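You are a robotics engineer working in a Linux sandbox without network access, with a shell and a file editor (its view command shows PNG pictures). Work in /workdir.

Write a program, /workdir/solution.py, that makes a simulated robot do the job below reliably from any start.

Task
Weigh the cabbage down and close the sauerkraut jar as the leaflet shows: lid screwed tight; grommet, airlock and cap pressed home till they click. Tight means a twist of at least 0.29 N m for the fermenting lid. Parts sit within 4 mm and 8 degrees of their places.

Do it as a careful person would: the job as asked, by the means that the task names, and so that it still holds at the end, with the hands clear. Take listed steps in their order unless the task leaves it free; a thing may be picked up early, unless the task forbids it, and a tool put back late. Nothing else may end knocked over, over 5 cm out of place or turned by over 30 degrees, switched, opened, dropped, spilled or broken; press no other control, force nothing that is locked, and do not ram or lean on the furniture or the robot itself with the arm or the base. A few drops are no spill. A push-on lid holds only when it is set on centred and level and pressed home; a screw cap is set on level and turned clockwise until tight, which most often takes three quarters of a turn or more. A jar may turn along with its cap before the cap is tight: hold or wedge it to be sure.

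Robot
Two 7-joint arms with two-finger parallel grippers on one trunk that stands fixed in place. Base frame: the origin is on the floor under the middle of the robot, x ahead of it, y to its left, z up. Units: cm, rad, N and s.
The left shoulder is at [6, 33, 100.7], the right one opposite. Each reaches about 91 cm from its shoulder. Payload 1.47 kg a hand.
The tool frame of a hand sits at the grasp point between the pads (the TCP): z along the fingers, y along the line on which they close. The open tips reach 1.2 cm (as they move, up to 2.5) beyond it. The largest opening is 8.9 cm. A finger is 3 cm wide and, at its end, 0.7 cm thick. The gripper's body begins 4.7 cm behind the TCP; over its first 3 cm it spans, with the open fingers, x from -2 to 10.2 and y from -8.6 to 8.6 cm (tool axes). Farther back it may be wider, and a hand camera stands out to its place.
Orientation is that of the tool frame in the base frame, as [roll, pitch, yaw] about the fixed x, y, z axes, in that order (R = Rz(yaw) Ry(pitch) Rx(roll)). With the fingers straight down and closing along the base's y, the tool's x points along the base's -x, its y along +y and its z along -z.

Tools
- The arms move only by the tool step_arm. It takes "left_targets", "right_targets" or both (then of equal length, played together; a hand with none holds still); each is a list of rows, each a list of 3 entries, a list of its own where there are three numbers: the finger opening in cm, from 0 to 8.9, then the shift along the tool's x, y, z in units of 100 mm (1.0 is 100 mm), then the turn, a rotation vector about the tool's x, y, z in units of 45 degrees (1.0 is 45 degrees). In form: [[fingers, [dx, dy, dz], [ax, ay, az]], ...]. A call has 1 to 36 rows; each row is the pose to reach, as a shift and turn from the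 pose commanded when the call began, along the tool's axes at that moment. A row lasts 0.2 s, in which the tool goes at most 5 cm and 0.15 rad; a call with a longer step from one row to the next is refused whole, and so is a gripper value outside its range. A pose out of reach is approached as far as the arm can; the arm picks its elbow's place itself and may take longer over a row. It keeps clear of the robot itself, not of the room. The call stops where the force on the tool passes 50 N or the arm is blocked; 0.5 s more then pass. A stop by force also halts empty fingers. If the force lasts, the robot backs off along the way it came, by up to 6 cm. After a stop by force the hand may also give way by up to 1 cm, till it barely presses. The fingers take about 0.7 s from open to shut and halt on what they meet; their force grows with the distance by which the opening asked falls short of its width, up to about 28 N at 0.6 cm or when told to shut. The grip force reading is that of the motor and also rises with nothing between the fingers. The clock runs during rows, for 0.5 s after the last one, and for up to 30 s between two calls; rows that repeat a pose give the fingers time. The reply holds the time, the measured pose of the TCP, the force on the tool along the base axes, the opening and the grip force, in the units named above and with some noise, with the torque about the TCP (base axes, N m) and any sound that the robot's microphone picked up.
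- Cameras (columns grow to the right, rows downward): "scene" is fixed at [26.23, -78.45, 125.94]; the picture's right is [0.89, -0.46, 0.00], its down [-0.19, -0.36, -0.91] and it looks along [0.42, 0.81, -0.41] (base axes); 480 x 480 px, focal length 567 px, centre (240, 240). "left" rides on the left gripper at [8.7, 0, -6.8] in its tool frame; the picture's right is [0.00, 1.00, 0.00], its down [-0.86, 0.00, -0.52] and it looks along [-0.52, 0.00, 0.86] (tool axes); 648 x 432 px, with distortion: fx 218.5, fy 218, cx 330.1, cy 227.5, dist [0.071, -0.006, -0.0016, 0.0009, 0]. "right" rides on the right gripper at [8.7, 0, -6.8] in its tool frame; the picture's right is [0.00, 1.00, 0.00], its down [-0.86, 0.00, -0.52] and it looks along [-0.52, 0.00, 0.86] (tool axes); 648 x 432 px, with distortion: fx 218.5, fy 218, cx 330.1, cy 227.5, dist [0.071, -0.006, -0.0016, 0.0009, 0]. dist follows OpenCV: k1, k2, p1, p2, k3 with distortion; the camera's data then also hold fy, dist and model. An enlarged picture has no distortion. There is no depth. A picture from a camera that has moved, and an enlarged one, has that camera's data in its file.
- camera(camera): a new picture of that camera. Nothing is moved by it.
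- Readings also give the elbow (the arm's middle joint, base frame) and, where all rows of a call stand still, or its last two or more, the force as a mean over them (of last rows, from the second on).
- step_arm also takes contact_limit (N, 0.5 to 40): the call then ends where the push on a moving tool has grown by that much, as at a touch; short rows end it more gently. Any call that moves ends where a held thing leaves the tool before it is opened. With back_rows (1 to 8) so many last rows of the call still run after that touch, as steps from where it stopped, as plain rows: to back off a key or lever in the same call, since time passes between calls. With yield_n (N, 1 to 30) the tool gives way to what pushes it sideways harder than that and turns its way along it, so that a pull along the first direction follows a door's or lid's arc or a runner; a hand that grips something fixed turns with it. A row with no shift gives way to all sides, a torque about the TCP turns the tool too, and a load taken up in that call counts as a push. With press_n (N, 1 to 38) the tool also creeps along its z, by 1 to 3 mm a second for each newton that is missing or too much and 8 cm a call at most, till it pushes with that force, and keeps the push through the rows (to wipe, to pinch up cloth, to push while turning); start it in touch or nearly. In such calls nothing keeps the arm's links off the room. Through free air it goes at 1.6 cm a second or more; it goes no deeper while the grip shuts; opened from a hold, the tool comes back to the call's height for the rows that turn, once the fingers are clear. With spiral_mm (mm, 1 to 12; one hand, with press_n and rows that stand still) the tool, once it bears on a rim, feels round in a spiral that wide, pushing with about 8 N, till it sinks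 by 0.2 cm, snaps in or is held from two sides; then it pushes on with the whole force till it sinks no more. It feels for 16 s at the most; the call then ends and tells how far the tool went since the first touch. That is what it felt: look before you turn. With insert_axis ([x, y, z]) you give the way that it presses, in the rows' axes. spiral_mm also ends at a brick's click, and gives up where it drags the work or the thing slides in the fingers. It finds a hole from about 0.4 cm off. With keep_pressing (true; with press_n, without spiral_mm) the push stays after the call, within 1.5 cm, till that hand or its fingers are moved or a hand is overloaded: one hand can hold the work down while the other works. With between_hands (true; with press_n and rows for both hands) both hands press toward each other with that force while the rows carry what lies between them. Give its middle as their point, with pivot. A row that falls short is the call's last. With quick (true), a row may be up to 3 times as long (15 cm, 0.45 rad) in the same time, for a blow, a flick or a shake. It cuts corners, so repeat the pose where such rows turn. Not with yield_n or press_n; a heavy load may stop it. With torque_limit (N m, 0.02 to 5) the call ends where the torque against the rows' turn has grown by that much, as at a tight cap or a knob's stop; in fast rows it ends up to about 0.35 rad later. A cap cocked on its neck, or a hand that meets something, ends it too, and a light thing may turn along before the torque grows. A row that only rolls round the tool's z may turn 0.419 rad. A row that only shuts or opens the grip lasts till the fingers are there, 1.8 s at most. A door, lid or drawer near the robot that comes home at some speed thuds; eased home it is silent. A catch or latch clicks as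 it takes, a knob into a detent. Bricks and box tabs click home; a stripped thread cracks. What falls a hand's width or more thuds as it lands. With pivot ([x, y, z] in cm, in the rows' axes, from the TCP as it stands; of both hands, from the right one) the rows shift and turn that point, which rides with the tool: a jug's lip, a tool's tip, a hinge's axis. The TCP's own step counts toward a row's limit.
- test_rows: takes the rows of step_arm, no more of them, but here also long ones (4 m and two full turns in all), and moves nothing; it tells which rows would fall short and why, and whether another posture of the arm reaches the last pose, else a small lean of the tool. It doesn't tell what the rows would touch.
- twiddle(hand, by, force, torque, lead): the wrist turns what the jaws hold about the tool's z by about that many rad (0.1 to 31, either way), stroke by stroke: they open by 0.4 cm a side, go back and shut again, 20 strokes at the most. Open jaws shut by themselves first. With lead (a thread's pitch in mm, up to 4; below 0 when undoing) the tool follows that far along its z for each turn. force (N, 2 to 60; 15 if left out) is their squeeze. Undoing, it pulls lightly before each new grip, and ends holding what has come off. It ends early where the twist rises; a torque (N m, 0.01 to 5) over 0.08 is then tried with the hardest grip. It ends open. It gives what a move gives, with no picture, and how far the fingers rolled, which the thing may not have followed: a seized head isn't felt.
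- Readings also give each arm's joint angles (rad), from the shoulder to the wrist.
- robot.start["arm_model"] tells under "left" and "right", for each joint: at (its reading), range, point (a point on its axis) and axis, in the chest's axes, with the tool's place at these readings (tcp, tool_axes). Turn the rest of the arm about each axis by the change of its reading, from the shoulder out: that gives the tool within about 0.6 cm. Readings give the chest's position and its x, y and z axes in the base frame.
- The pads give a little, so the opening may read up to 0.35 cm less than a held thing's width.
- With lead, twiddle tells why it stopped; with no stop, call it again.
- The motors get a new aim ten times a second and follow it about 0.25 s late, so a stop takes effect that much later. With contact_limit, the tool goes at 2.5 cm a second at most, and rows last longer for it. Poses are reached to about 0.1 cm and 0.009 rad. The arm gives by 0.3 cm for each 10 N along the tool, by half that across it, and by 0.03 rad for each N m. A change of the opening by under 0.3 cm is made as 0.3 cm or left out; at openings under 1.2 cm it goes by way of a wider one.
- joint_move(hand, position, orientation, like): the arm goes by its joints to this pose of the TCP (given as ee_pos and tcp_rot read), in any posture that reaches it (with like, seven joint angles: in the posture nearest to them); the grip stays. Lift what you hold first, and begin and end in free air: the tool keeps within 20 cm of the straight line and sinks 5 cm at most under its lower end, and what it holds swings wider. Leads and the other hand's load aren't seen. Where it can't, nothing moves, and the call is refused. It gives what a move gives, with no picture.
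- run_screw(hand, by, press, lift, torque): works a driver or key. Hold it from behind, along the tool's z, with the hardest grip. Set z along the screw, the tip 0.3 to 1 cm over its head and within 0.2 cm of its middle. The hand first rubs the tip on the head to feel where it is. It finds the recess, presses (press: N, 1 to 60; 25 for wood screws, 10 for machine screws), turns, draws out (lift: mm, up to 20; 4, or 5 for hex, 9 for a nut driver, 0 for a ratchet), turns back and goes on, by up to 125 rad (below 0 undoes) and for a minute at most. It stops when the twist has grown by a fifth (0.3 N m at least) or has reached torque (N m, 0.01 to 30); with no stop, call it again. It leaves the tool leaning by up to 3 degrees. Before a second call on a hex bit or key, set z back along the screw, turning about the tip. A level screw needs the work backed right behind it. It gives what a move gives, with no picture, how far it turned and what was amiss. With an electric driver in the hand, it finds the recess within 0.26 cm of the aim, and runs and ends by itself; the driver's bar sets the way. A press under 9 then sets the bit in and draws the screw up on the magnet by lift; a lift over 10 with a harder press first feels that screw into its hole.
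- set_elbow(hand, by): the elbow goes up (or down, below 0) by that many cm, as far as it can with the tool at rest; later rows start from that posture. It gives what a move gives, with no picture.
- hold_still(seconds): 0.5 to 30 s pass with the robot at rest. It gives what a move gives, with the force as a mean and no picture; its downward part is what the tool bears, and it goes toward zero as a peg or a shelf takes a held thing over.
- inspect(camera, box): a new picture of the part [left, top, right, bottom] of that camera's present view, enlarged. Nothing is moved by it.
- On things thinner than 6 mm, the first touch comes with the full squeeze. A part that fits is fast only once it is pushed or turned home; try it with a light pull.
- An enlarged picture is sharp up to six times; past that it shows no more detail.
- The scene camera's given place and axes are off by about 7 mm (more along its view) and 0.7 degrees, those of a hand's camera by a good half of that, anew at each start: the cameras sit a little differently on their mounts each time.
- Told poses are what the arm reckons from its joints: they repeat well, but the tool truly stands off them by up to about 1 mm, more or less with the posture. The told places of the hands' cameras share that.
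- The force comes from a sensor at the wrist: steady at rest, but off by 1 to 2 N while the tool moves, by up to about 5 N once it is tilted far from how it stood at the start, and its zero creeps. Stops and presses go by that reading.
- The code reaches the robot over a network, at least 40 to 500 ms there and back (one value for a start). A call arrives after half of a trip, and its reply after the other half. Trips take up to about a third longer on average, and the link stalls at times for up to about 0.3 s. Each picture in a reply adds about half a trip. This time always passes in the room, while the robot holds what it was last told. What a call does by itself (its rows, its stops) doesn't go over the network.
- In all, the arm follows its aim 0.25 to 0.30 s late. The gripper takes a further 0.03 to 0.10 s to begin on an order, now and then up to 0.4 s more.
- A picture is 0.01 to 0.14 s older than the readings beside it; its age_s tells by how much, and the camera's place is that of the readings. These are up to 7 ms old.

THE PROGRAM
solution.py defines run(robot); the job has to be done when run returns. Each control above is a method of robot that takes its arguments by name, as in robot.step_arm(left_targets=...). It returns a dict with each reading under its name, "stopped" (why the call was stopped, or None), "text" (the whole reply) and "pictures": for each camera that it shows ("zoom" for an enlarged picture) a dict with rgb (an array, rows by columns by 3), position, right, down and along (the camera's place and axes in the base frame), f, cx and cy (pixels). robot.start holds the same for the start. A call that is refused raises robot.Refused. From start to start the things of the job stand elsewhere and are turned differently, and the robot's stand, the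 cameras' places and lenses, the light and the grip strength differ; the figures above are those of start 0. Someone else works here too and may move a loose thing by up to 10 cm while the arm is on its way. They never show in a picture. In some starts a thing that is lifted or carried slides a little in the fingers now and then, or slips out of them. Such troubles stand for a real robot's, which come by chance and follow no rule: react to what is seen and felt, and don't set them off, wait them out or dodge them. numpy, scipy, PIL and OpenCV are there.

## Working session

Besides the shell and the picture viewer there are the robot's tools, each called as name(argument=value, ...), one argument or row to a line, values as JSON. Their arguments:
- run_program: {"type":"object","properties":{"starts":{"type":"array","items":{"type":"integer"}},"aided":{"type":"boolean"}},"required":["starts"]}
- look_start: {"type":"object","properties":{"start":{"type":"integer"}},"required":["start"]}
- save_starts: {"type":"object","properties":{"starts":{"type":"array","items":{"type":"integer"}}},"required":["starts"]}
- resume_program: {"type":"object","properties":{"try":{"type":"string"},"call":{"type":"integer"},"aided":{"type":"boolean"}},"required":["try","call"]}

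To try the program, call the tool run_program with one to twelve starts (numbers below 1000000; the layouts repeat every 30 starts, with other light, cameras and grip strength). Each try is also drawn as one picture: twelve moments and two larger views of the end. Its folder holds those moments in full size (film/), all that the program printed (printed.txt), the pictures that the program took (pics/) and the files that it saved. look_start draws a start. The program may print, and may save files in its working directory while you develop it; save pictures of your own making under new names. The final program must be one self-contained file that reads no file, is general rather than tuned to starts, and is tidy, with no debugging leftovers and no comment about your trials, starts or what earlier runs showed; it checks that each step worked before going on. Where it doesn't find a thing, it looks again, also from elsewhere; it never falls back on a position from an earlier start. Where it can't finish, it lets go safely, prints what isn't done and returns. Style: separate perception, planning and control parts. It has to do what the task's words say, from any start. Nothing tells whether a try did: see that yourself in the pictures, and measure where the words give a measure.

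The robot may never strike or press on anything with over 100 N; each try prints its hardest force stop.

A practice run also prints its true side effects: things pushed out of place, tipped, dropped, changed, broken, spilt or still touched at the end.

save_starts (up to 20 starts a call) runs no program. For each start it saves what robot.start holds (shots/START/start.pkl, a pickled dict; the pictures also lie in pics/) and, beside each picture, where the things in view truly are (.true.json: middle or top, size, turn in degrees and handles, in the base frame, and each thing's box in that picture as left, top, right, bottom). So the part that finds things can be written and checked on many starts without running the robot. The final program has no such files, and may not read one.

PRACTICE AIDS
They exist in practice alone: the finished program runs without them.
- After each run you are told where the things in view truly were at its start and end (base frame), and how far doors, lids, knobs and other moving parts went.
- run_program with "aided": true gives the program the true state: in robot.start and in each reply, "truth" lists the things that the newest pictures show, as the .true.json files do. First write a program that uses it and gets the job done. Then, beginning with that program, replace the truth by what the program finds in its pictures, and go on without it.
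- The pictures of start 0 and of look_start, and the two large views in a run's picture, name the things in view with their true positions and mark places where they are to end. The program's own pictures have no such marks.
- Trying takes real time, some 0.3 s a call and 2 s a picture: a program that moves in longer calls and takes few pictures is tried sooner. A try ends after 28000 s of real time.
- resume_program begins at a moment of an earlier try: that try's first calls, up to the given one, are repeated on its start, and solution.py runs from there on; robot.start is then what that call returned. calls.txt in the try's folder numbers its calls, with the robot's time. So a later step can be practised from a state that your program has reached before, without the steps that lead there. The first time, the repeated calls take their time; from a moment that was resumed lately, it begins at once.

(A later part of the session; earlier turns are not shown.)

```bash
cd /workdir; cat src/d_plan.py
```

```text
# ======================================================================================
# Planning
# ======================================================================================

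class Reach:
    """How far an arm gets, from the lengths of its links."""

    def __init__(self, start, side):
        model = start["arm_model"][side]
        chest = Pose(np.array(start["chest position"], float), np.array(start["chest axes"], float).T)
        shoulder, elbow, wrist = np.array(model["point"], float)[[0, 3, 4]]
        behind = np.array(model["tool_axes"]) @ (wrist - model["tcp"])
        self.shoulder = chest.carry(shoulder)
        self.length = np.linalg.norm(elbow - shoulder) + np.linalg.norm(wrist - elbow)
        self.wrist_aside, self.wrist_along = np.hypot(*behind[:2]), behind[2]

    def spare(self, pose):
        """The length of arm that is left over with the tool at this pose."""
        x, y, z = pose.inverse().carry(self.shoulder)
        return self.length - np.hypot(np.hypot(x, y) - self.wrist_aside, z - self.wrist_along)

    def outward(self, place):
        return bearing(place - self.shoulder)


STANDING = 12 * DEG   # a thing that leans more has fallen over


def tubes_of(thing, pose):
    if pose.tilt > STANDING:
        return [(*thing.middle(pose)[:2], 0, thing.extent, pose.carry(TUMBLED[thing].surface)[:, 2].max())]
    return [(*pose.carry([x, y, 0])[:2], inner, outer, pose.place[2] + top) for x, y, inner, outer, top in thing.lumps]


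def beside(points, tubes):
    """Level distances of the points from the tubes' walls."""
    distance = apart(points[:, None, :2], tubes[:, :2])
    return np.maximum(distance - tubes[:, 3], np.where(tubes[:, 2] > 0, tubes[:, 2] - distance, -np.inf))


def room(tool, opening, tubes):
    """The least distance between the hand and the tubes."""
    points = tool.carry(hand_points(opening))
    return np.maximum(beside(points, tubes), points[:, 2:] - tubes[:, 4]).min()


def grip_pose(grip, place, heading, lean, side):
    axes = tool_axes(heading, lean)
    corner = place + UP * grip.height - 0.1 * direction(heading) + side * grip.aside * axes[:, 1]
    return Pose(corner - axes @ [-1.5 * min(1, lean / LEAN), 0, tip_length(grip.width)], axes)


HEADING_STEP = 10 * DEG
HEADINGS = np.arange(-17, 18) * HEADING_STEP
LEAST_SPARE = 0.9


def merit(reach, tool, opening, tubes, least_room):
    """How good a pose of the hand is; minus infinity where it cannot be taken."""
    spare = min(reach.spare(tool), reach.spare(tool.shifted(3 * UP)))
    twist = abs(wrap(heading_of(tool) - reach.outward(tool.place)))
    if spare < LEAST_SPARE or twist > 130 * DEG:
        return -np.inf
    free = room(tool, opening, tubes)
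    if free < least_room:
        return -np.inf
    return 2 * min(free, 0.4) + min(free, 1.5) + 0.25 * min(spare, 4) - 0.3 * twist


@dataclass
class Transfer:
    """Take a part with the tool at `grasp` and put it at `goal` with the hand at `heading`."""
    merit: float
    grasp: Pose
    opening: float
    goal: Pose
    heading: float


def put_merits(reach, grip, goal, lean, side, tubes, drop):
    """For each heading, how well a part can be let go at most `drop` over the goal."""
    return np.array([merit(reach, grip_pose(grip, goal.place + drop * UP, heading, lean, side), grip.width + 0.4, tubes, -0.02)
                     for heading in HEADINGS])


def plan_transfer(reach, thing, pose, goal, tubes, drop, shunned=()):
    """The best way to take the thing from its pose and put it at the goal, or None."""
    grip, best = thing.grip, None
    headings = HEADINGS if thing.round else wrap(HEADINGS - goal.yaw + pose.yaw)
    turning = (1.0 if thing.round else 1e6) * np.abs(HEADINGS - HEADINGS[:, None])
    ways = [(grip.opening, 0.0), (grip.width + 0.9, 0.0), (grip.width + 0.7, 0.25)]
    for (rank, lean), side in product(enumerate(grip.leans), (1, -1) if grip.aside else (1,)):
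        puts = put_merits(reach, grip, goal, lean, side, tubes, drop)
        for way, (opening, higher) in enumerate(ways if np.isfinite(puts.max()) else ()):
            grasps = [grip_pose(grip, pose.place + higher * UP, heading, lean, side) for heading in headings]
            takes = np.array([merit(reach, grasp, opening, tubes, 0.04) for grasp in grasps])
            takes -= sum(2 * np.exp(-(wrap(headings - other) / 0.4) ** 2) for other in shunned)
            totals = takes[:, None] + puts - turning - 0.8 * rank - 1.5 * way
            take, put = np.unravel_index(np.argmax(totals), totals.shape)
            if totals[take, put] > (best.merit if best else -100):
                best = Transfer(totals[take, put], grasps[take], opening, goal, HEADINGS[put])
    return best


def free_spots(board, radius, tubes):
    """Places on the board with room for a thing of that radius and the fingers, roomiest first and well apart."""
    outline = cv2.convexHull(board[:, :2].astype(np.float32))
    inside = np.array([cv2.pointPolygonTest(outline, (float(x), float(y)), True) for x, y, _ in board])
    free = np.minimum(beside(board, tubes * [1, 1, 0, 1, 1]).min(1) - 1.0, inside) - radius
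    spots = []
    for k in np.argsort(-free):
        if free[k] > 0.2 and all(apart(board[k], other) > 5 for other in spots):
            spots.append(board[k])
    return spots


def plan_relay(reach, thing, pose, goal, tubes, drop, spots):
    """A transfer to a free spot from which the thing can then go to its goal, or gets nearer to that."""
    grip, best = thing.grip, None
    turns = HEADINGS - HEADINGS[:, None]

    def merits(place, lean):
        return np.array([merit(reach, grip_pose(grip, place, h, lean, 1), grip.opening, tubes, 0.2) for h in HEADINGS])

    puts = {lean: put_merits(reach, grip, goal, lean, 1, tubes, drop) for lean in grip.leans}
    picks = {lean: merits(pose.place, lean) for lean in np.array([12, 22, 31, 45, 54, 62]) * DEG}
    for spot in sorted(spots, key=lambda place: apart(place, reach.shoulder))[:8]:
        onward = np.max([merits(spot, lean)[:, None] + put for lean, put in puts.items()], axis=0)
        left = np.abs(wrap(goal.yaw - pose.yaw - np.arange(36)[:, None, None] * HEADING_STEP - turns)) * (not thing.round)
        later = (onward - 6 * np.maximum(0, left - HEADING_STEP / 2)).max(axis=(1, 2))
        for lean, first in picks.items():
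            totals = first[:, None] + merits(spot, lean) - 0.02 * apart(spot, pose.place) - 8 * max(0, lean - 45 * DEG)
            totals += later[np.round(turns / HEADING_STEP).astype(int) % 36]
            take, put = np.unravel_index(np.argmax(totals), totals.shape)
            if totals[take, put] > (best.merit if best else -100):
                best = Transfer(totals[take, put], grip_pose(grip, pose.place, HEADINGS[take], lean, 1),
                                grip.opening, upright(spot, pose.yaw + turns[take, put]), HEADINGS[put])
    return best


def plan_fetch(reach, thing, pose, seat, tubes, board, shunned=()):
    """The next transfer toward the seat, by a grip that follows the part as far down as may be; or None."""
    drops = [drop for drop in (0.3, 0.6, 1.2, 2.4) if any(
        np.isfinite(put_merits(reach, thing.grip, seat, lean, 1, tubes, drop).max()) for lean in thing.grip.leans)]
    for drop in drops[:2]:
        transfer = (plan_transfer(reach, thing, pose, seat, tubes, drop, shunned)
                    or plan_relay(reach, thing, pose, seat, tubes, drop, free_spots(board, thing.radius, tubes)))
        if transfer:
            return transfer
    return None


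STEEPEST_GRASP, STEEPEST_PUT = 65 * DEG, 75 * DEG
APPROACH = 4.0        # the length of the straight way to and from a fallen part
# Where on the pads the middle of a grip may lie, across and from the tip; the surest first.
PAD_SPOTS = sorted(product((0, 0.6, -0.6, 1.0, -1.0, 1.3, -1.3), (1.1, 0.7, 0.4, 0.2)),
                   key=lambda spot: -min(1.5 - abs(spot[0]), spot[1]))
# How far a grasp may be askew, and how much wider than the part the fingers open for it; the surest first.
GRASP_KINDS = [(4 * DEG, 1.7), (8 * DEG, 0.5), (25 * DEG, 1.7), (50 * DEG, 1.7)]


@dataclass
class Tipping:
    """Come along `way`, take a fallen part with the tool at `grasp`, and let it go at `put`, to land at `spot`."""
    merit: float
    grip: Grip
    grasp: Pose
    way: np.ndarray
    lean: float
    held: Pose
    put: Pose = None
    spot: np.ndarray = None


def clear_of(tool, opening, points, floor):
    """Whether the hand is off the floor and off the points."""
    if tool.carry(hand_points(round(opening, 1)))[:, 2].min() < floor + 0.2:
        return False
    local = tool.inverse().carry(points)[:, None]
    boxes = np.sort(np.concatenate([finger_boxes(opening), BODY_BOXES]), axis=1)
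    return not np.all((local > boxes[:, 0]) & (local < boxes[:, 1]), axis=-1).any()


def level_holds(thing, pose, heading):
    """Holds across the thing's axis or on its ends: rank, width, middle, and the turn that squares it with the pads."""
    closing = tool_axes(heading)[:, 1]
    share = np.clip(pose.up @ closing, -1, 1)
    about = np.cross(pose.up, np.copysign(1, share) * closing)
    about /= max(np.linalg.norm(about), 1e-9)
    squaring = -np.arcsin(abs(share)) * about
    for rank, (point, width) in enumerate(TUMBLED[thing].handles):
        for aside in {point[1], -point[1]}:
            yield rank, width, pose.carry(point * [1, 0, 1]) + aside * turn(-squaring) @ closing, squaring
    for point, width in TUMBLED[thing].faces if abs(pose.up[2]) < 0.2 else ():
        yield 0, width, pose.carry(point), np.arccos(abs(share)) * about


def approach(reach, tool, opening, tubes):
    """The merit and direction of a free way to the grasp: along the fingers, else from above."""
    for way in (tool.up, -UP):
        worth = min(merit(reach, tool.shifted(-back * APPROACH * way), opening, tubes, 0.0) for back in (0, 0.15, 0.4, 1))
        if worth > -np.inf:
            break
    return worth, way


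def tipping_grasps(reach, thing, pose, tubes, floor, most_skew, play):
    """Grasps that close by `play` along a level line, and turn the thing by no more than `most_skew` as they do."""
    surface = TUMBLED[thing].surface
    for heading in [*wrap(bearing(pose.up) + np.arange(4) * np.pi / 2), *HEADINGS[1::2]]:
        for rank, width, middle, squaring in level_holds(thing, pose, heading):
            skew, squared = np.linalg.norm(squaring), pose.turned(squaring, middle)
            grip = Grip(width, min(round(width + play + skew, 1), WIDE_OPEN), max(0.0, width - 0.7), 0.0, leeway=0.45 + skew)
            for lean in np.linspace(-1, 1, 27) * STEEPEST_GRASP if skew < most_skew else ():
                axes = tool_axes(heading, lean)
                for across, depth in PAD_SPOTS if reach.spare(Pose(middle, axes)) > 0 else ():
                    tool = Pose(middle - axes @ [across, 0, tip_length(width) - depth], axes)
                    if not (clear_of(tool, grip.opening, pose.carry(surface), floor)
                            and clear_of(tool, width + 0.5, squared.carry(surface), floor)
                            and room(tool, round(width, 1), tubes) > -0.15):
                        continue
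                    worth, way = approach(reach, tool, grip.opening, tubes)
                    if worth > -np.inf:
                        worth += 3 * min(1.5 - abs(across), depth, 0.7) - 6 * skew - 0.6 * rank
                        yield Tipping(worth, grip, tool, way, lean, tool.inverse() @ squared)
                        break


def tipping_turns(thing, grasps, tilt):
    """Ways to tip the thing to that tilt, each with its put at the origin; the best first."""
    turns = []
    for plan in grasps:
        change = (plan.grasp @ plan.held).tilt - tilt
        for lean in plan.lean + change * np.array((1, -1) if change > 0.01 else (1,)):
            tool = Pose(np.zeros(3), tool_axes(0.0, lean))
            part = tool @ plan.held
            lowest = lowest_point(thing, part)
            drop = max(0.0, lowest + 0.2 - tool.carry(hand_points(round(plan.grip.width, 1)))[:, 2].min())
            if abs(lean) <= STEEPEST_PUT and part.tilt < tilt + 8 * DEG and drop < 1.2:
                sway = thing.radius * (1 - np.cos(tilt)) + thing.height / 2 * np.sin(tilt)
                landing = thing.middle(part) - direction(bearing(part.up)) * sway * (tilt <= TUMBLED[thing].steady)
                turns.append(replace(plan, merit=plan.merit - 2 * tilt - 3 * drop - 0.5 * (plan.lean ** 2 + lean ** 2),
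                                     put=tool.shifted([-landing[0], -landing[1], drop - lowest])))
    return sorted(turns, key=lambda plan: -plan.merit)


def tipping_puts(reach, turns, spots, tubes):
    """Those turns at the spots and headings that the hand can take; the best first."""
    found = []
    for plan in turns[:300]:
        for spot, heading in product(spots, HEADINGS[::2]):
            put = upright(spot, heading) @ plan.put
            worth = merit(reach, put, plan.grip.opening, tubes, 0.3)
            if worth > -np.inf:
                found.append(replace(plan, merit=plan.merit + worth, put=put, spot=spot))
        if len(found) > 300:
            break
    return sorted(found, key=lambda plan: -plan.merit)


def plan_tipping(reach, thing, pose, tubes, floor, stands, spots=(), kind=GRASP_KINDS[0]):
    """The best way to tip a fallen thing onto its foot at a stand, else to lay it at a spot so that this can follow."""
    tumble, grasps = TUMBLED[thing], list(tipping_grasps(reach, thing, pose, tubes, floor, *kind))

    def puts(tilts, places):
        return [put for tilt in tilts for put in tipping_puts(reach, tipping_turns(thing, grasps, tilt), places, tubes)]

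    direct = puts(np.unique(np.linspace(0, tumble.steady, 5)), stands)
    if direct or not spots:
        return max(direct, key=lambda plan: plan.merit, default=None)
    ways = {}
    for plan in puts([pose.tilt] + [tilt for tilt in tumble.rests if 0 < tilt < pose.tilt - 20 * DEG], spots):
        up = (plan.put @ plan.held).up
        promise = 4 * (up[2] - up @ direction(reach.outward(plan.spot))) - 0.2 * apart(plan.spot, reach.shoulder)
        ways.setdefault((*plan.spot, *np.round(2 * up)), (plan.merit + promise, plan))
    plans = [plan for _, plan in sorted(ways.values(), key=lambda way: -way[0])[:8]]
    return next((plan for plan in plans if plan_tipping(reach, thing, plan.put @ plan.held, tubes, plan.spot[2], stands)),
                plans[0] if plans else None)


def plan_strokes(reach, grip, axis):
    """The hand's lean, and the headings through which it can turn a knob on that axis."""
    for lean in (LEAN, 42 * DEG, 52 * DEG):
        headings = [heading for heading in reach.outward(axis) + np.arange(-50, 51, 5) * DEG
                    if reach.spare(grip_pose(grip, axis, heading, lean, 1)) > 1.3]
        if len(headings) > 6:
            return lean, headings
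    raise Stuck("the lid is too far away to be turned")


def plan_route(start, goal, points, tubes, floor):
    """Tool poses from start to goal that keep the points of hand and load over the tubes."""
    first, last = heading_of(start), heading_of(goal)
    leaning = turn(-UP * first) @ start.axes
    change = turn_of(turn(-UP * last) @ goal.axes @ leaning.T)
    count = int(max(apart(start.place, goal.place) / 2, abs(last - first) / 0.1, np.linalg.norm(change) / 0.1)) + 2
    poses = [Pose(start.place + s * (goal.place - start.place),
                  turn(UP * (first + s * (last - first))) @ turn(s * change) @ leaning) for s in np.linspace(0, 1, count)]
    heights = np.zeros(count)
    for k, pose in enumerate(poses):
        placed = pose.carry(points)
        under = np.where(beside(placed, tubes * [1, 1, 0, 1, 1]) < 2.0, tubes[:, 4], floor).max(1)
        heights[k] = max(min(start.place[2], goal.place[2]), pose.place[2] + np.max(under + 1.5 - placed[:, 2]))
    heights[0], heights[-1] = max(heights[0], start.place[2]), max(heights[-1], goal.place[2])
    order = np.arange(count)
    heights = np.max(heights - 2.0 * np.maximum(0, np.abs(order - order[:, None]) - 1), axis=1)
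    return [Pose(np.array([*pose.place[:2], z]), pose.axes) for pose, z in zip(poses, heights)] + [goal]
```

```bash
cd /workdir; cat src/e_control.py
```

```text
# ======================================================================================
# Control
# ======================================================================================

STEADY_PUSHES, BRIEF_PUSHES = (9, 10, 15, 20), (26, 32, 38, 44)


class Link:
    """Passes calls to the robot and keeps the latest readings and the count of joints heard to click home."""

    def __init__(self, robot):
        self.robot, self.start, self.Refused = robot, robot.start, robot.Refused
        self.readings = dict(robot.start)
        self.latched = 0

    def call(self, name, **arguments):
        reply = getattr(self.robot, name)(**arguments)
        self.readings.update(reply)
        for line in reply["text"].splitlines():
            if line.startswith("heard"):
                self.latched = max(0, self.latched + line.count("snap") + line.count("click") - line.count("pop"))
        return reply


class Arm:
    def __init__(self, link, side):
        self.link, self.side = link, side
        self.reach = Reach(link.start, side)
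        self.aim = self.pose             # the pose last commanded
        self.order = WIDE_OPEN           # the opening last commanded
        self.load = None                 # the item in the fingers
        self.held = None                 # its pose in the tool frame
        self.grip = None                 # how it is held
        self.taken_at = None             # the tool's pose when it was taken

    def _reading(self, name):
        return np.array(self.link.readings[f"{self.side}_{name}"], float)

    @property
    def pose(self):
        return Pose(self._reading("ee_pos"), Rotation.from_euler("xyz", self._reading("tcp_rot")).as_matrix())

    @property
    def width(self):
        return float(np.clip(self._reading("grip_width"), 0, WIDE_OPEN))

    @property
    def force(self):
        """The mean force over the last call's still rows."""
        return self._reading("mean force")

    @property
    def twist(self):
        return self._reading("wrist_torque")[2]

    @property
    def wrist_bend(self):
        return self._reading("joint angles")[5]

    @property
    def wound_up(self):
        """Whether forearm or upper arm have rolled, or the wrist is bent back, so far that the arm's reach suffers."""
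        return np.abs(self._reading("joint angles")[[2, 4]]).max() > 1.35 or self.wrist_bend < -0.6

    def load_points(self, tool):
        """Points on the held part with the tool at this pose."""
        return (tool @ self.held).carry(TUMBLED[self.load.thing].surface)

    def pinches(self, grip):
        return (self._reading("gripper_force") > 2.0
                and max(self.order + 0.06, grip.width - 0.55) < self.width < grip.width + grip.leeway)

    def play(self, poses, **options):
        """Run through the poses, one a row. Tells whether the robot stopped the call."""
        back = self.aim.inverse()
        rows = [[float(self.order), (back.carry(pose.place) / 10).tolist(),
                 (turn_of(back.axes @ pose.axes) / (45 * DEG)).tolist()] for pose in poses]
        reply = self.link.call("step_arm", **{f"{self.side}_targets": rows}, **options)
        self.aim = poses[-1]
        if reply["stopped"] or "commanded pose is now" in reply["text"] or "press_n" in options:
            self.aim = self.pose
        if self.load and ("left the tool" in reply["text"] or not self.pinches(self.grip)):
            raise Setback(f"the {self.load.thing.name} slipped out of the fingers")
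        return bool(reply["stopped"])

    def move(self, *waypoints, step=3.0, swing=0.12, rest=0, **options):
        """Go through the waypoints in rows no longer than step and swing. Tells whether it was stopped."""
        poses, last = [], self.aim
        for pose in waypoints:
            shift, change = pose.place - last.place, turn_of(pose.axes @ last.axes.T)
            count = int(max(np.linalg.norm(shift) / step, np.linalg.norm(change) / swing)) + 1
            poses += [Pose(last.place + s * shift, turn(s * change) @ last.axes) for s in np.arange(1, count + 1) / count]
            last = pose
        poses += [last] * rest
        return any(self.play(batch, **options) for batch in np.array_split(poses, (len(poses) + 23) // 24))

    def shift(self, by, **options):
        return self.move(self.aim.shifted(by), **options)

    def set_fingers(self, opening):
        self.order = opening
        self.move(self.aim, rest=2)

    def take(self, item, grip, opening):
        """Shut the fingers on the item; open them again if they find nothing of the right width."""
        self.set_fingers(grip.order)
        if not self.pinches(grip):
            self.set_fingers(opening)
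            raise Setback(f"the fingers missed the {item.thing.name}")
        self.load, self.grip, self.taken_at = item, grip, self.aim

    def let_go(self, opening):
        self.load = self.held = None
        self.set_fingers(opening)

    def steer(self, point, goal, tolerance=0.03):
        """Correct the pose until a point of the tool frame reads at the goal.

        Each correction ends moving down, so that the joints' friction is as in the descent to come."""
        for _ in range(4):
            miss = goal - self.pose.carry(point)
            if apart(miss, 0) < tolerance and abs(miss[2]) < 0.15:
                return
            aim = self.aim.shifted(np.clip(miss, -0.6, 0.6))
            self.move(aim.shifted(0.7 * UP), aim.shifted(0.6 * UP), aim, step=0.3, rest=1)

    def lower(self, depth, step=0.15, limit=3.0, way=-UP):
        """Go straight down, or that way, until something is touched. Gives the depth that is left."""
        goal = self.pose.place + depth * way

        def left():
            return (goal - self.pose.place) @ way

        for _ in range(3):
            free = self._reading("wrist_force")
            if not self.shift(left() * way, step=step, contact_limit=limit) or left() < 0.15:
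                break
            touched = left()
            self.shift(0.2 * way, rest=2)
            if touched - left() < 0.1 or (free - self.force) @ way > 2.5:
                self.move(self.pose, step=1)
                break
        return left()

    def ease_in(self, force):
        """Push down lightly, giving way sideways, so that a chamfer can guide the part."""
        down = (self.aim.axes.T @ -UP).tolist()
        for push in (force, 1):
            self.play([self.aim] * 8, press_n=push, insert_axis=down, yield_n=1.2)

    def bearing_down(self, pose, depth):
        """The arm gives like a spring; this aim has it push straight down at the pose, neither aside nor askew."""
        outward = direction(self.reach.outward(pose.place))
        return Pose(pose.place - depth * (UP + 0.16 * outward), turn(0.0125 * depth * np.cross(UP, outward)) @ pose.axes)

    def press_home(self):
        """Push straight down, harder and harder, until there is a click; then ease off to a light push."""
        self.move(self.aim, rest=2)
        touching, latched, unloaded = self.aim, self.link.latched, self.force
        outward = direction(self.reach.outward(touching.place))
        sideways = np.cross(UP, outward)
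        depth, drift, stiffness = 0.0, np.zeros(3), 18.0

        def aim_at(depth):
            return self.bearing_down(touching, depth).shifted(depth * drift)

        for force in STEADY_PUSHES + BRIEF_PUSHES:
            push = self.force - unloaded
            deeper = depth + max(0.0, force - push[2]) / stiffness
            if force in STEADY_PUSHES:
                depth = deeper
            stopped = self.move(*[aim_at(deeper)] * (1 if deeper == depth else 4), aim_at(depth), step=1, rest=2)
            if stopped or self.link.latched > latched:
                break
            push = self.force - unloaded
            stiffness = np.clip(push[2] / max(0.1, self.pose.place[2] - self.aim.place[2]), 7, 40)
            drift += (0.03 * (push @ outward) * outward + 0.06 * (push @ sideways) * sideways) / max(1.0, depth)
        lag = self.pose.place[2] - self.aim.place[2]
        if lag > 0.6:
            self.move(self.bearing_down(self.aim, 0.6 - lag).shifted((0.6 - lag) * drift), step=0.6, rest=1)

    def wind(self, axis, angle, sink, **options):
        """Turn the tool about an upright line, sinking as it goes. Tells whether it was stopped."""
        shares = np.linspace(0, 1, int(abs(angle) / 0.06) + 2)[1:]
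        return self.move(*(self.aim.turned(UP * angle * s, axis).shifted(-UP * sink * s) for s in shares), **options)

    def resting_twist(self, count):
        twists = []
        for _ in range(count):
            self.move(self.aim, rest=1)
            twists.append(self.twist)
        return np.mean(twists)

    def wring(self, axis, idle, enough):
        """Turn clockwise in small steps while that meets resistance. Gives the highest twist read twice running."""
        twists, best = [], 0.0
        for _ in range(14):
            self.wind(axis, -1.2 * DEG, 0.0, rest=2)
            twists.append(self.twist - idle)
            best = max(best, min(twists[-2:]) if len(twists) > 1 else 0.0)
            if len(twists) > 1 and best < enough <= twists[-1]:
                self.move(self.aim, rest=2)
                best = max(best, min(twists[-1], self.twist - idle))
            if best >= enough or (len(twists) > 4 and (best < 0.08 or max(twists[-3:]) < best - 0.05)):
                break
        return best

    def take_posture(self, pose, *detours):
        """Go to the pose with the elbow up and the wrist unflipped, if need be from one of the detours."""
        like = [float(self.reach.outward(pose.place)), 0.2, 0, 1.7, 0, 0.6, 0]
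        for detour in (*detours, pose):
            try:
                self.link.call("joint_move", hand=self.side, position=pose.place.tolist(), like=like,
                               orientation=Rotation.from_matrix(pose.axes).as_euler("xyz").tolist())
                self.aim = self.pose
                return
            except self.link.Refused:
                self.move(detour)

    def park(self):
        """Draw the hand back beside its shoulder."""
        shoulder = self.reach.shoulder
        height = max(self.aim.place[2], shoulder[2] + 6)
        outside = np.array([shoulder[0] + 32, shoulder[1] + 13 * np.sign(shoulder[1]), height])
        nearer = self.aim.place + 0.15 * (outside - self.aim.place)
        self.move(Pose(np.array([*nearer[:2], height]), self.aim.axes), Pose(outside, self.aim.axes), step=4)
```

```bash
cd /workdir; sed -n 1,380p src/f_job.py
```

```text
# ======================================================================================
# The job
# ======================================================================================

# Places over the table, from the right shoulder, where the camera goes to look for things.
LOOKOUTS = np.array([(56, 22, 14), (66, 8, 10), (60, 40, 10), (48, 2, 10), (70, 24, 8)], float)
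# Heading and lean in degrees; the camera's distance, and how far ahead and aside of the part it looks.
CALIBRATION_LOOKS = [(0, 31, 25, 0, 0), (0, 10, 22, 2, 6), (60, 10, 22, 0, 0), (0, 10, 20, -2, -6),
                     (-60, 10, 22, 0, 0), (0, 22, 21, 0, 0)]
# The camera's place, outward and to the left of a part that may have fallen over.
STUDY_LOOKS = np.array([(0, 0, 0), (-3, 11, -2), (-9, 0, 0), (-3, -11, -2)], float)
FARTHEST = 88.0       # from the shoulder, for anything that the hand is to take
ENOUGH_OUTLINE = 0.55
TIGHT_TWIST, AIMED_TWIST = 0.33, 0.42
TRIES = 8


class Job:
    def __init__(self, robot):
        self.link = Link(robot)
        self.right, self.left = Arm(self.link, "right"), Arm(self.link, "left")
        self.eyes = {arm: Eye(self.link, arm) for arm in (self.right, self.left)}
        self.items = [Item(thing) for thing in (DISC, WEIGHT, WEIGHT, RING, LID, GROMMET, CUP, BELL, CAP)]
        self.disc, *self.weights, self.ring, self.lid, self.grommet, self.cup, self.bell, self.cap = self.items
        self.jar = Item(JAR, fitted=True)
        self.board = None
        self.racks = {}

    # ---- What is where ----

    @property
    def floor(self):
        return self.board[0, 2]

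    def tubes(self, without=None):
        tubes = [(*place[:2], 0, RACK_RADIUS, self.floor + RACK_HEIGHT) for place in self.racks.values()]
        for item in self.items + [self.jar]:
            if item.pose and item is not without:
                tubes += tubes_of(item.thing, item.pose)
        return np.array(tubes, float)

    def footprints(self):
        return np.concatenate([arc(item.thing.radius, 12)[0] + [*item.pose.place[:2], self.floor]
                               for item in self.items + [self.jar] if item.pose])

    def survey(self, lookout):
        arm, eye = self.right, self.eyes[self.right]
        tool = eye.tool_for(arm.reach.shoulder + lookout, 0, 0.0)
        if self.board is None:
            arm.move(tool, rest=1)
        else:
            self.travel(arm, tool, WIDE_OPEN)
        return eye.wide()

    def notice(self, view):
        """Bring the loose parts' poses up to date from a wide view. Gives those that were seen."""
        view.balance(self.board)
        loose = [item for item in self.items if not item.fitted and not item.fallen]
        seen = []
        for item in loose:
            if item.pose and view.sees(item.pose.carry(item.thing.spots)).mean() > 0.6:
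                pose, support = locate(view, item.thing, item.pose, 0.8, loose_z=0.05)
                if support > ENOUGH_OUTLINE:
                    item.pose = pose.shifted(UP * (item.pose.place - pose.place))
                    seen.append(item)
        middle = self.board.mean(0)
        for item in loose:
            hidden = item.pose and view.sees(item.pose.carry(item.thing.spots)).mean() <= 0.6
            if item in seen or hidden:
                continue
            taken = [other.pose.place for other in self.items + [self.jar] if other.pose and other is not item]
            for height in sorted({0.0, IN_RACK.get(item.thing, 0.0)}, reverse=True):
                pose = discover(view, item.thing, grid(middle + UP * height, (26, 38, 0), 0.35), taken)
                if pose:
                    item.pose = pose
                    seen.append(item)
                    if height:
                        self.racks.setdefault(item, pose.place)
                    break
        return seen

    def get_bearings(self):
        """Clear the left arm away, calibrate the right camera, and find the board, the jar and the parts."""
        arm, eye = self.right, self.eyes[self.right]
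        self.left.park()
        first = eye.tool_for(arm.reach.shoulder + LOOKOUTS[0], 0, 0.0)
        arm.take_posture(first, Pose((arm.aim.place + first.place) / 2, arm.aim.axes))
        for lookout in LOOKOUTS:
            view = self.survey(lookout)
            if self.board is None:
                self.find_board(view)
            if self.board is None:
                continue
            self.notice(view)
            if not self.jar.pose:
                matches = search(view, CABBAGE, grid(self.board.mean(0), (30, 40, 0), 0.5), [np.eye(3)], 0.9)
                self.jar.pose = matches[0][1] if matches and matches[0][0] > 0.3 else None
            if all(item.pose for item in self.items + [self.jar]):
                break
        if not self.jar.pose:
            raise Stuck("the jar or its lid is nowhere to be seen")
        self.board = area_within(np.concatenate([self.board, self.footprints()]))
        self.calibrate(arm, self.lid)
        self.measure_jar()
        self.read_label()

    def find_board(self, view):
        """The lid's known size tells how far below the camera the board lies."""
        places = grid(view.camera.place + [8, 0, -40], (28, 36, 15), (0.8, 0.8, 1.5))
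        pale = view.sample(view.tint_map(GREEN), view.project(places[:, None] + LID.spots)).min(1)
        for score, guess in search(view, LID, places[pale > np.quantile(pale, 0.97)], [np.eye(3)], 0.8):
            pose, support = refine(view, LID, guess, slack(3.0), reach=1.0)
            if score * support > 0.5:
                self.lid.pose = pose
                self.board = board_area(view, pose.place)

    def sight(self, arm, item):
        """Where a part seems to be from several sides, as (camera pose, place)."""
        eye, sightings = self.eyes[arm], []
        for heading, lean, distance, ahead, aside in CALIBRATION_LOOKS:
            heading = arm.reach.outward(item.pose.place) + heading * DEG
            target = item.pose.place + UP * 1.5 + turn(UP * heading) @ [ahead, aside, 0]
            tools = [eye.tool_for(target, distance + farther, heading, (lean + more) * DEG)
                     for more in (0, 10, 20) for farther in (0, 5, 10)]
            tool = next((tool for tool in tools if merit(arm.reach, tool, WIDE_OPEN, self.tubes(), 3.0) > -np.inf), None)
            if tool:
                self.travel(arm, tool, WIDE_OPEN, rest=3)
                view = eye.close_up((item.pose.place + UP, item.thing.radius + 2.5))
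                pose, support = locate(view, item.thing, item.pose, 2.0, loose_z=2.0)
                pose, support = refine(view, item.thing, pose, slack(2.0))
                if support > 0.6:
                    item.pose = pose
                    sightings.append((view.camera, pose.place))
        return sightings

    def feel_board(self, arm):
        """The board's height, by a light touch at a free spot; None if that is not near the height seen."""
        tubes, probe = self.tubes(), Grip(2.0, 2.0, 2.0, 0.0)
        spots = free_spots(area_within(self.footprints()), 2.0, tubes) or free_spots(self.board, 2.0, tubes)
        tools = [grip_pose(probe, spot, arm.reach.outward(spot), LEAN, 1) for spot in spots]
        if not tools:
            raise Stuck("there is no free spot on the board")
        tool = max(tools, key=lambda pose: merit(arm.reach, pose, probe.opening, tubes, 1.0))
        self.travel(arm, tool.shifted(UP * 0.8), probe.opening, rest=2)
        arm.lower(1.5, step=0.1, limit=2.0)
        height = arm.pose.carry(hand_points(round(arm.width, 1)))[:, 2].min()
        arm.shift(3 * UP)
        return height if abs(height - self.floor) < 0.6 else None

    def calibrate(self, arm, item):
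        """Find how the camera sits on its mount, and the board's height."""
        eye = self.eyes[arm]
        for _ in range(4):
            eye.error = Pose(np.zeros(3))
            sightings = self.sight(arm, item)
            if len(sightings) >= 4:
                error, place, miss = solve_mount(sightings, self.floor, 3.0)
                if miss < 0.2:
                    self.set_floor(place[2])
                    height = self.feel_board(arm)
                    if height is not None:
                        eye.error, place, _ = solve_mount(sightings, height, 0.02)
                        item.pose = Pose(place, item.pose.axes)
                        return self.set_floor(height)
            self.find(item)
        raise Stuck("the hand camera could not be calibrated")

    def set_floor(self, height):
        self.board[:, 2] = height
        for item in self.items + [self.jar]:
            if item.pose:
                item.pose.place[2] = height + (IN_RACK[item.thing] if item in self.racks else 0.0)

    def hover_over(self, arm, target, distance, heading=None):
        """Take the camera over the target, or as near to that as the arm gets."""
        eye, outward = self.eyes[arm], arm.reach.outward(target)
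        tubes = self.tubes()
        for lean in (LEAN, 40 * DEG, 50 * DEG, 60 * DEG):
            for more in (0, 3, 6, 10, 15):
                for angle in (outward if heading is None else heading, outward):
                    tool = eye.tool_for(target, distance + more, angle, lean)
                    if merit(arm.reach, tool, WIDE_OPEN, tubes, 2.0) > -np.inf:
                        return self.travel(arm, tool, WIDE_OPEN, rest=2)
        raise Setback("there is no place to look from")

    def look_at_jar(self):
        """A close view straight down on the jar and what has been put on it."""
        top = max(item.pose.place[2] + item.thing.height for item in self.items + [self.jar]
                  if item.pose and apart(item.pose.place, self.jar.pose.place) < 6.5)
        middle = np.array([*self.jar.pose.place[:2], top])
        self.hover_over(self.right, middle, 15.5)
        return self.eyes[self.right].close_up((middle, 4.0), (self.jar.pose.place + UP * JAR.height, 6.2))

    def beside_jar(self, view):
        return view.behind(self.jar.pose.carry(drum(5.0, 0, JAR.height + 0.5)), margin=0)

    def balance_beside_jar(self, view):
        view.balance(self.board[self.beside_jar(view).sees(self.board) & (apart(self.board, self.jar.pose.place) > 7)])

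    def measure_jar(self):
        for _ in range(4):
            before = self.jar.pose
            pose, support = locate(self.look_at_jar(), JAR, before, 2.5)
            if support > 0.3:
                self.jar.pose = pose
            if support > 0.7 and apart(pose.place, before.place) < 0.4:
                return
        raise Stuck("the jar's mouth could not be made out")

    def read_label(self):
        """The weights lie to either side of the line through the label."""
        arm, eye, foot = self.right, self.eyes[self.right], self.jar.pose.place
        outward = arm.reach.outward(foot)
        for side in (0, -1, 1):
            spot = foot - 22 * direction(outward + side * 55 * DEG) + 32 * UP
            tool = eye.tool_for(spot, 0, outward, LEAN)
            if merit(arm.reach, tool, WIDE_OPEN, self.tubes(), 2.0) > -np.inf:
                self.travel(arm, tool, WIDE_OPEN, rest=1)
                angle = label_bearing(eye.close_up((foot + 4 * UP, 9.0)), foot)
                if angle is not None:
                    self.jar.pose = upright(foot, angle)
                    return
        self.jar.pose = upright(foot, outward)

    def find(self, item):
        """Look closely at a loose part, after searching for it if it is not where it was."""
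        searches = [self.find_on_board, self.find_on_jar]
        if item.pose and self.at_jar(item):
            searches.reverse()
        if not any(look(item) for look in searches):
            raise Stuck(f"the {item.thing.name} is nowhere to be seen")

    def find_on_board(self, item):
        """Look where the part was, then from each lookout in turn. Tells whether it was made out."""
        arm, ruled_out = self.right, []
        for lookout in ([None] if item.pose else []) + list(LOOKOUTS):
            if lookout is not None and not self.spot(item, self.survey(lookout), ruled_out):
                continue
            for _ in range(3):
                before = item.thing.middle(item.pose)
                self.hover_over(arm, before + UP * item.thing.height / 2, 16)
                if not self.spot(item, self.eyes[arm].wide(), ruled_out) and lookout is None:
                    break
                if apart(before, item.thing.middle(item.pose)) < 2.5:
                    if (not item.fallen and self.measure(item)) or self.study(item):
                        return True
                    ruled_out.append(before)
                    break
        return False

    def spot(self, item, view, ruled_out):
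        """Look for a part on the board in a wide view, standing or lying. Tells whether it shows."""
        if item in self.notice(view):
            return True
        places = grid(self.board.mean(0), (28, 42, 0), 0.5)
        places = places[apart(places, self.right.reach.shoulder) < FARTHEST]
        twins = [other.pose.place for other in self.items if other.thing is item.thing and other is not item and other.pose]
        pose = discover_lying(self.beside_jar(view), item.thing, places, twins + ruled_out)
        if pose:
            item.pose, item.fallen = pose, True
        return bool(pose)

    def study(self, item):
        """Look at a part from above and from the sides to tell how it lies. Tells whether it was made out."""
        arm, thing = self.right, item.thing
        middle, views = thing.middle(item.pose), []
        for offset in STUDY_LOOKS:
            self.hover_over(arm, middle + turn(UP * arm.reach.outward(middle)) @ offset, 16)
            views.append(self.eyes[arm].close_up((middle, thing.extent + 2.5)))
        pose, score = study(views, thing, np.array([*middle[:2], lowest_point(thing, item.pose)]), self.floor)
        if score < (0.3 if self.at_jar(item) else 0.5):
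            return False
        item.fallen = pose.tilt > min(STANDING, 0.45 / thing.radius)
        item.pose = pose if item.fallen else upright(pose.place, pose.yaw)
        if not item.fallen and not self.at_jar(item):
            self.hover_over(arm, pose.place + UP * thing.height, 16)
            self.measure(item)
        return True

    def at_jar(self, item):
        return apart(item.pose.place, self.jar.pose.place) < 6.5 and lowest_point(item.thing, item.pose) > self.floor + 5

    def find_on_jar(self, item):
        """Look for a loose part in the jar's mouth or on what has been fitted. Tells whether it is there."""
        thing, (_, seat, rim), foot = item.thing, self.seat_of(item), self.jar.pose.place
        twins = [other.pose.place for other in self.items if other.thing is thing and other.fitted]
        view = self.look_at_jar()
        self.balance_beside_jar(view)

        def places(*heights):
            return np.concatenate([grid([*foot[:2], height], (4, 4, 0), 0.3) for height in heights])

        level = (discover(view, thing, places(seat.place[2]), twins)
                 or discover(view, thing, places(*seat.place[2] + np.arange(-2, 5)), twins))
        inside = level and level.place[2] < foot[2] + JAR.height - 2.5
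        if not inside or refine(view, thing, level, slack(0.3), 0.25)[1] < 0.72:
            lying = (discover_lying(view, thing, places(height), twins) for height in (seat.place[2], rim, foot[2] + JAR.height))
            for guess in filter(None, chain([level], lying)):
                item.pose = guess
                if self.study(item):
                    return True
        item.pose, item.fallen = level, not level
        return bool(level)

    def measure(self, item):
        """Fix a loose part's pose from an enlarged view. Tells whether it showed there."""
        thing = item.thing
        view = self.eyes[self.right].close_up(ball_round(thing, item.pose))
        pose, support = locate(view, thing, item.pose, 0.6, loose_z=1.0)
        if support < 0.7:
            return False
        level = self.floor + (IN_RACK[thing] if item in self.racks and apart(pose.place, self.racks[item]) < 1.5 else 0)
        if abs(pose.place[2] - level) > 0.45:
            return False
        item.pose = upright([*pose.place[:2], level], pose.yaw)
        return True

    # ---- Handling ----

    def travel(self, arm, goal, opening=None, rest=0):
        """Go to a pose in free air, over whatever is in the way."""
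        if arm.wound_up:
            self.unwind(arm)
        if not self.go(arm, goal, opening, rest):
            self.unwind(arm)
            if not self.go(arm, goal, opening, rest):
                raise Setback("the hand did not get where it was sent")

    def go(self, arm, goal, opening=None, rest=0):
        points = hand_points(round(max(arm.width, opening or 0), 1))
        if arm.load:
            points = np.concatenate([points, arm.load_points(Pose(np.zeros(3)))[::7]])
        route = plan_route(arm.aim, goal, points, self.tubes(without=arm.load), self.floor)
        if opening is not None and opening != arm.order:
            if route[0].place[2] > arm.aim.place[2] + 0.1 and room(arm.aim, opening, self.tubes()) < 1.0:
                arm.move(route[0])
            arm.order = opening
        arm.move(*route, step=4.0 if arm.load is None else 3.0, rest=rest)
        return np.linalg.norm(arm.pose.place - goal.place) < 1.0

    def unwind(self, arm):
        """Take the arm back to its plain posture, high over the board.

        A wrist that is straightened on a straight way may flip, so it stays bent as it is till then."""
        outward = arm.reach.outward(arm.aim.place)
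        axes = tool_axes(outward, LEAN if arm.wrist_bend > 0 else 95 * DEG)
        first, *others = (Pose(arm.reach.shoulder + out * direction(outward) + up * UP, axes)
                          for out, up in ((62, 4), (68, 4), (55, 12), (62, 15)))
        self.go(arm, first)
        arm.take_posture(Pose(first.place + 2 * UP, tool_axes(outward)), *others)

    def pick_up(self, arm, item, transfer):
        thing, grasp = item.thing, transfer.grasp
        grip = thing.grip
        over = thing.height - grip.height + 1.5
        self.travel(arm, grasp.shifted(UP * over), transfer.opening, rest=1)
        arm.steer(np.zeros(3), grasp.place + UP * over, tolerance=0.08)
        if arm.lower(arm.pose.place[2] - grasp.place[2], step=0.4, limit=4.0) > 0.25:
            raise Setback(f"the fingers met something on their way to the {thing.name}")
        view = self.eyes[arm].close_up(ball_round(thing, item.pose))
        guess = upright(item.pose.place, heading_of(arm.pose)) if thing.round else item.pose
        pose, support = locate(view, IN_HAND[BELL] if thing is BELL else thing, guess, 0.6, 0.02 if thing is BELL else 0.1, 0)
        if support < 0.4 or apart(pose.place, item.pose.place) > 0.3:
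            raise Setback(f"the {thing.name} is no longer between the fingers")
        arm.take(item, grip, transfer.opening)
        arm.held = arm.pose.inverse() @ upright([*pose.place[:2], guess.place[2]], guess.yaw)
        arm.held.place[1] = np.sign(arm.held.place[1]) * grip.aside
        arm.shift(UP * 3.0, step=1.0)

    def tool_to_put(self, arm, goal, heading):
        """The tool's pose that has the held part level at the goal."""
        hold = arm.held.inverse()
        yaw = heading - heading_of(hold) if arm.load.thing.round else goal.yaw
        return upright(goal.place, yaw) @ hold

    def check_hold(self, arm, view):
        """Measure how the part sits in the fingers, in case it has slid."""
        thing, tool = arm.load.thing, arm.pose
        pose, support = locate_held(view, thing, tool @ arm.held, heading_of(tool))
```

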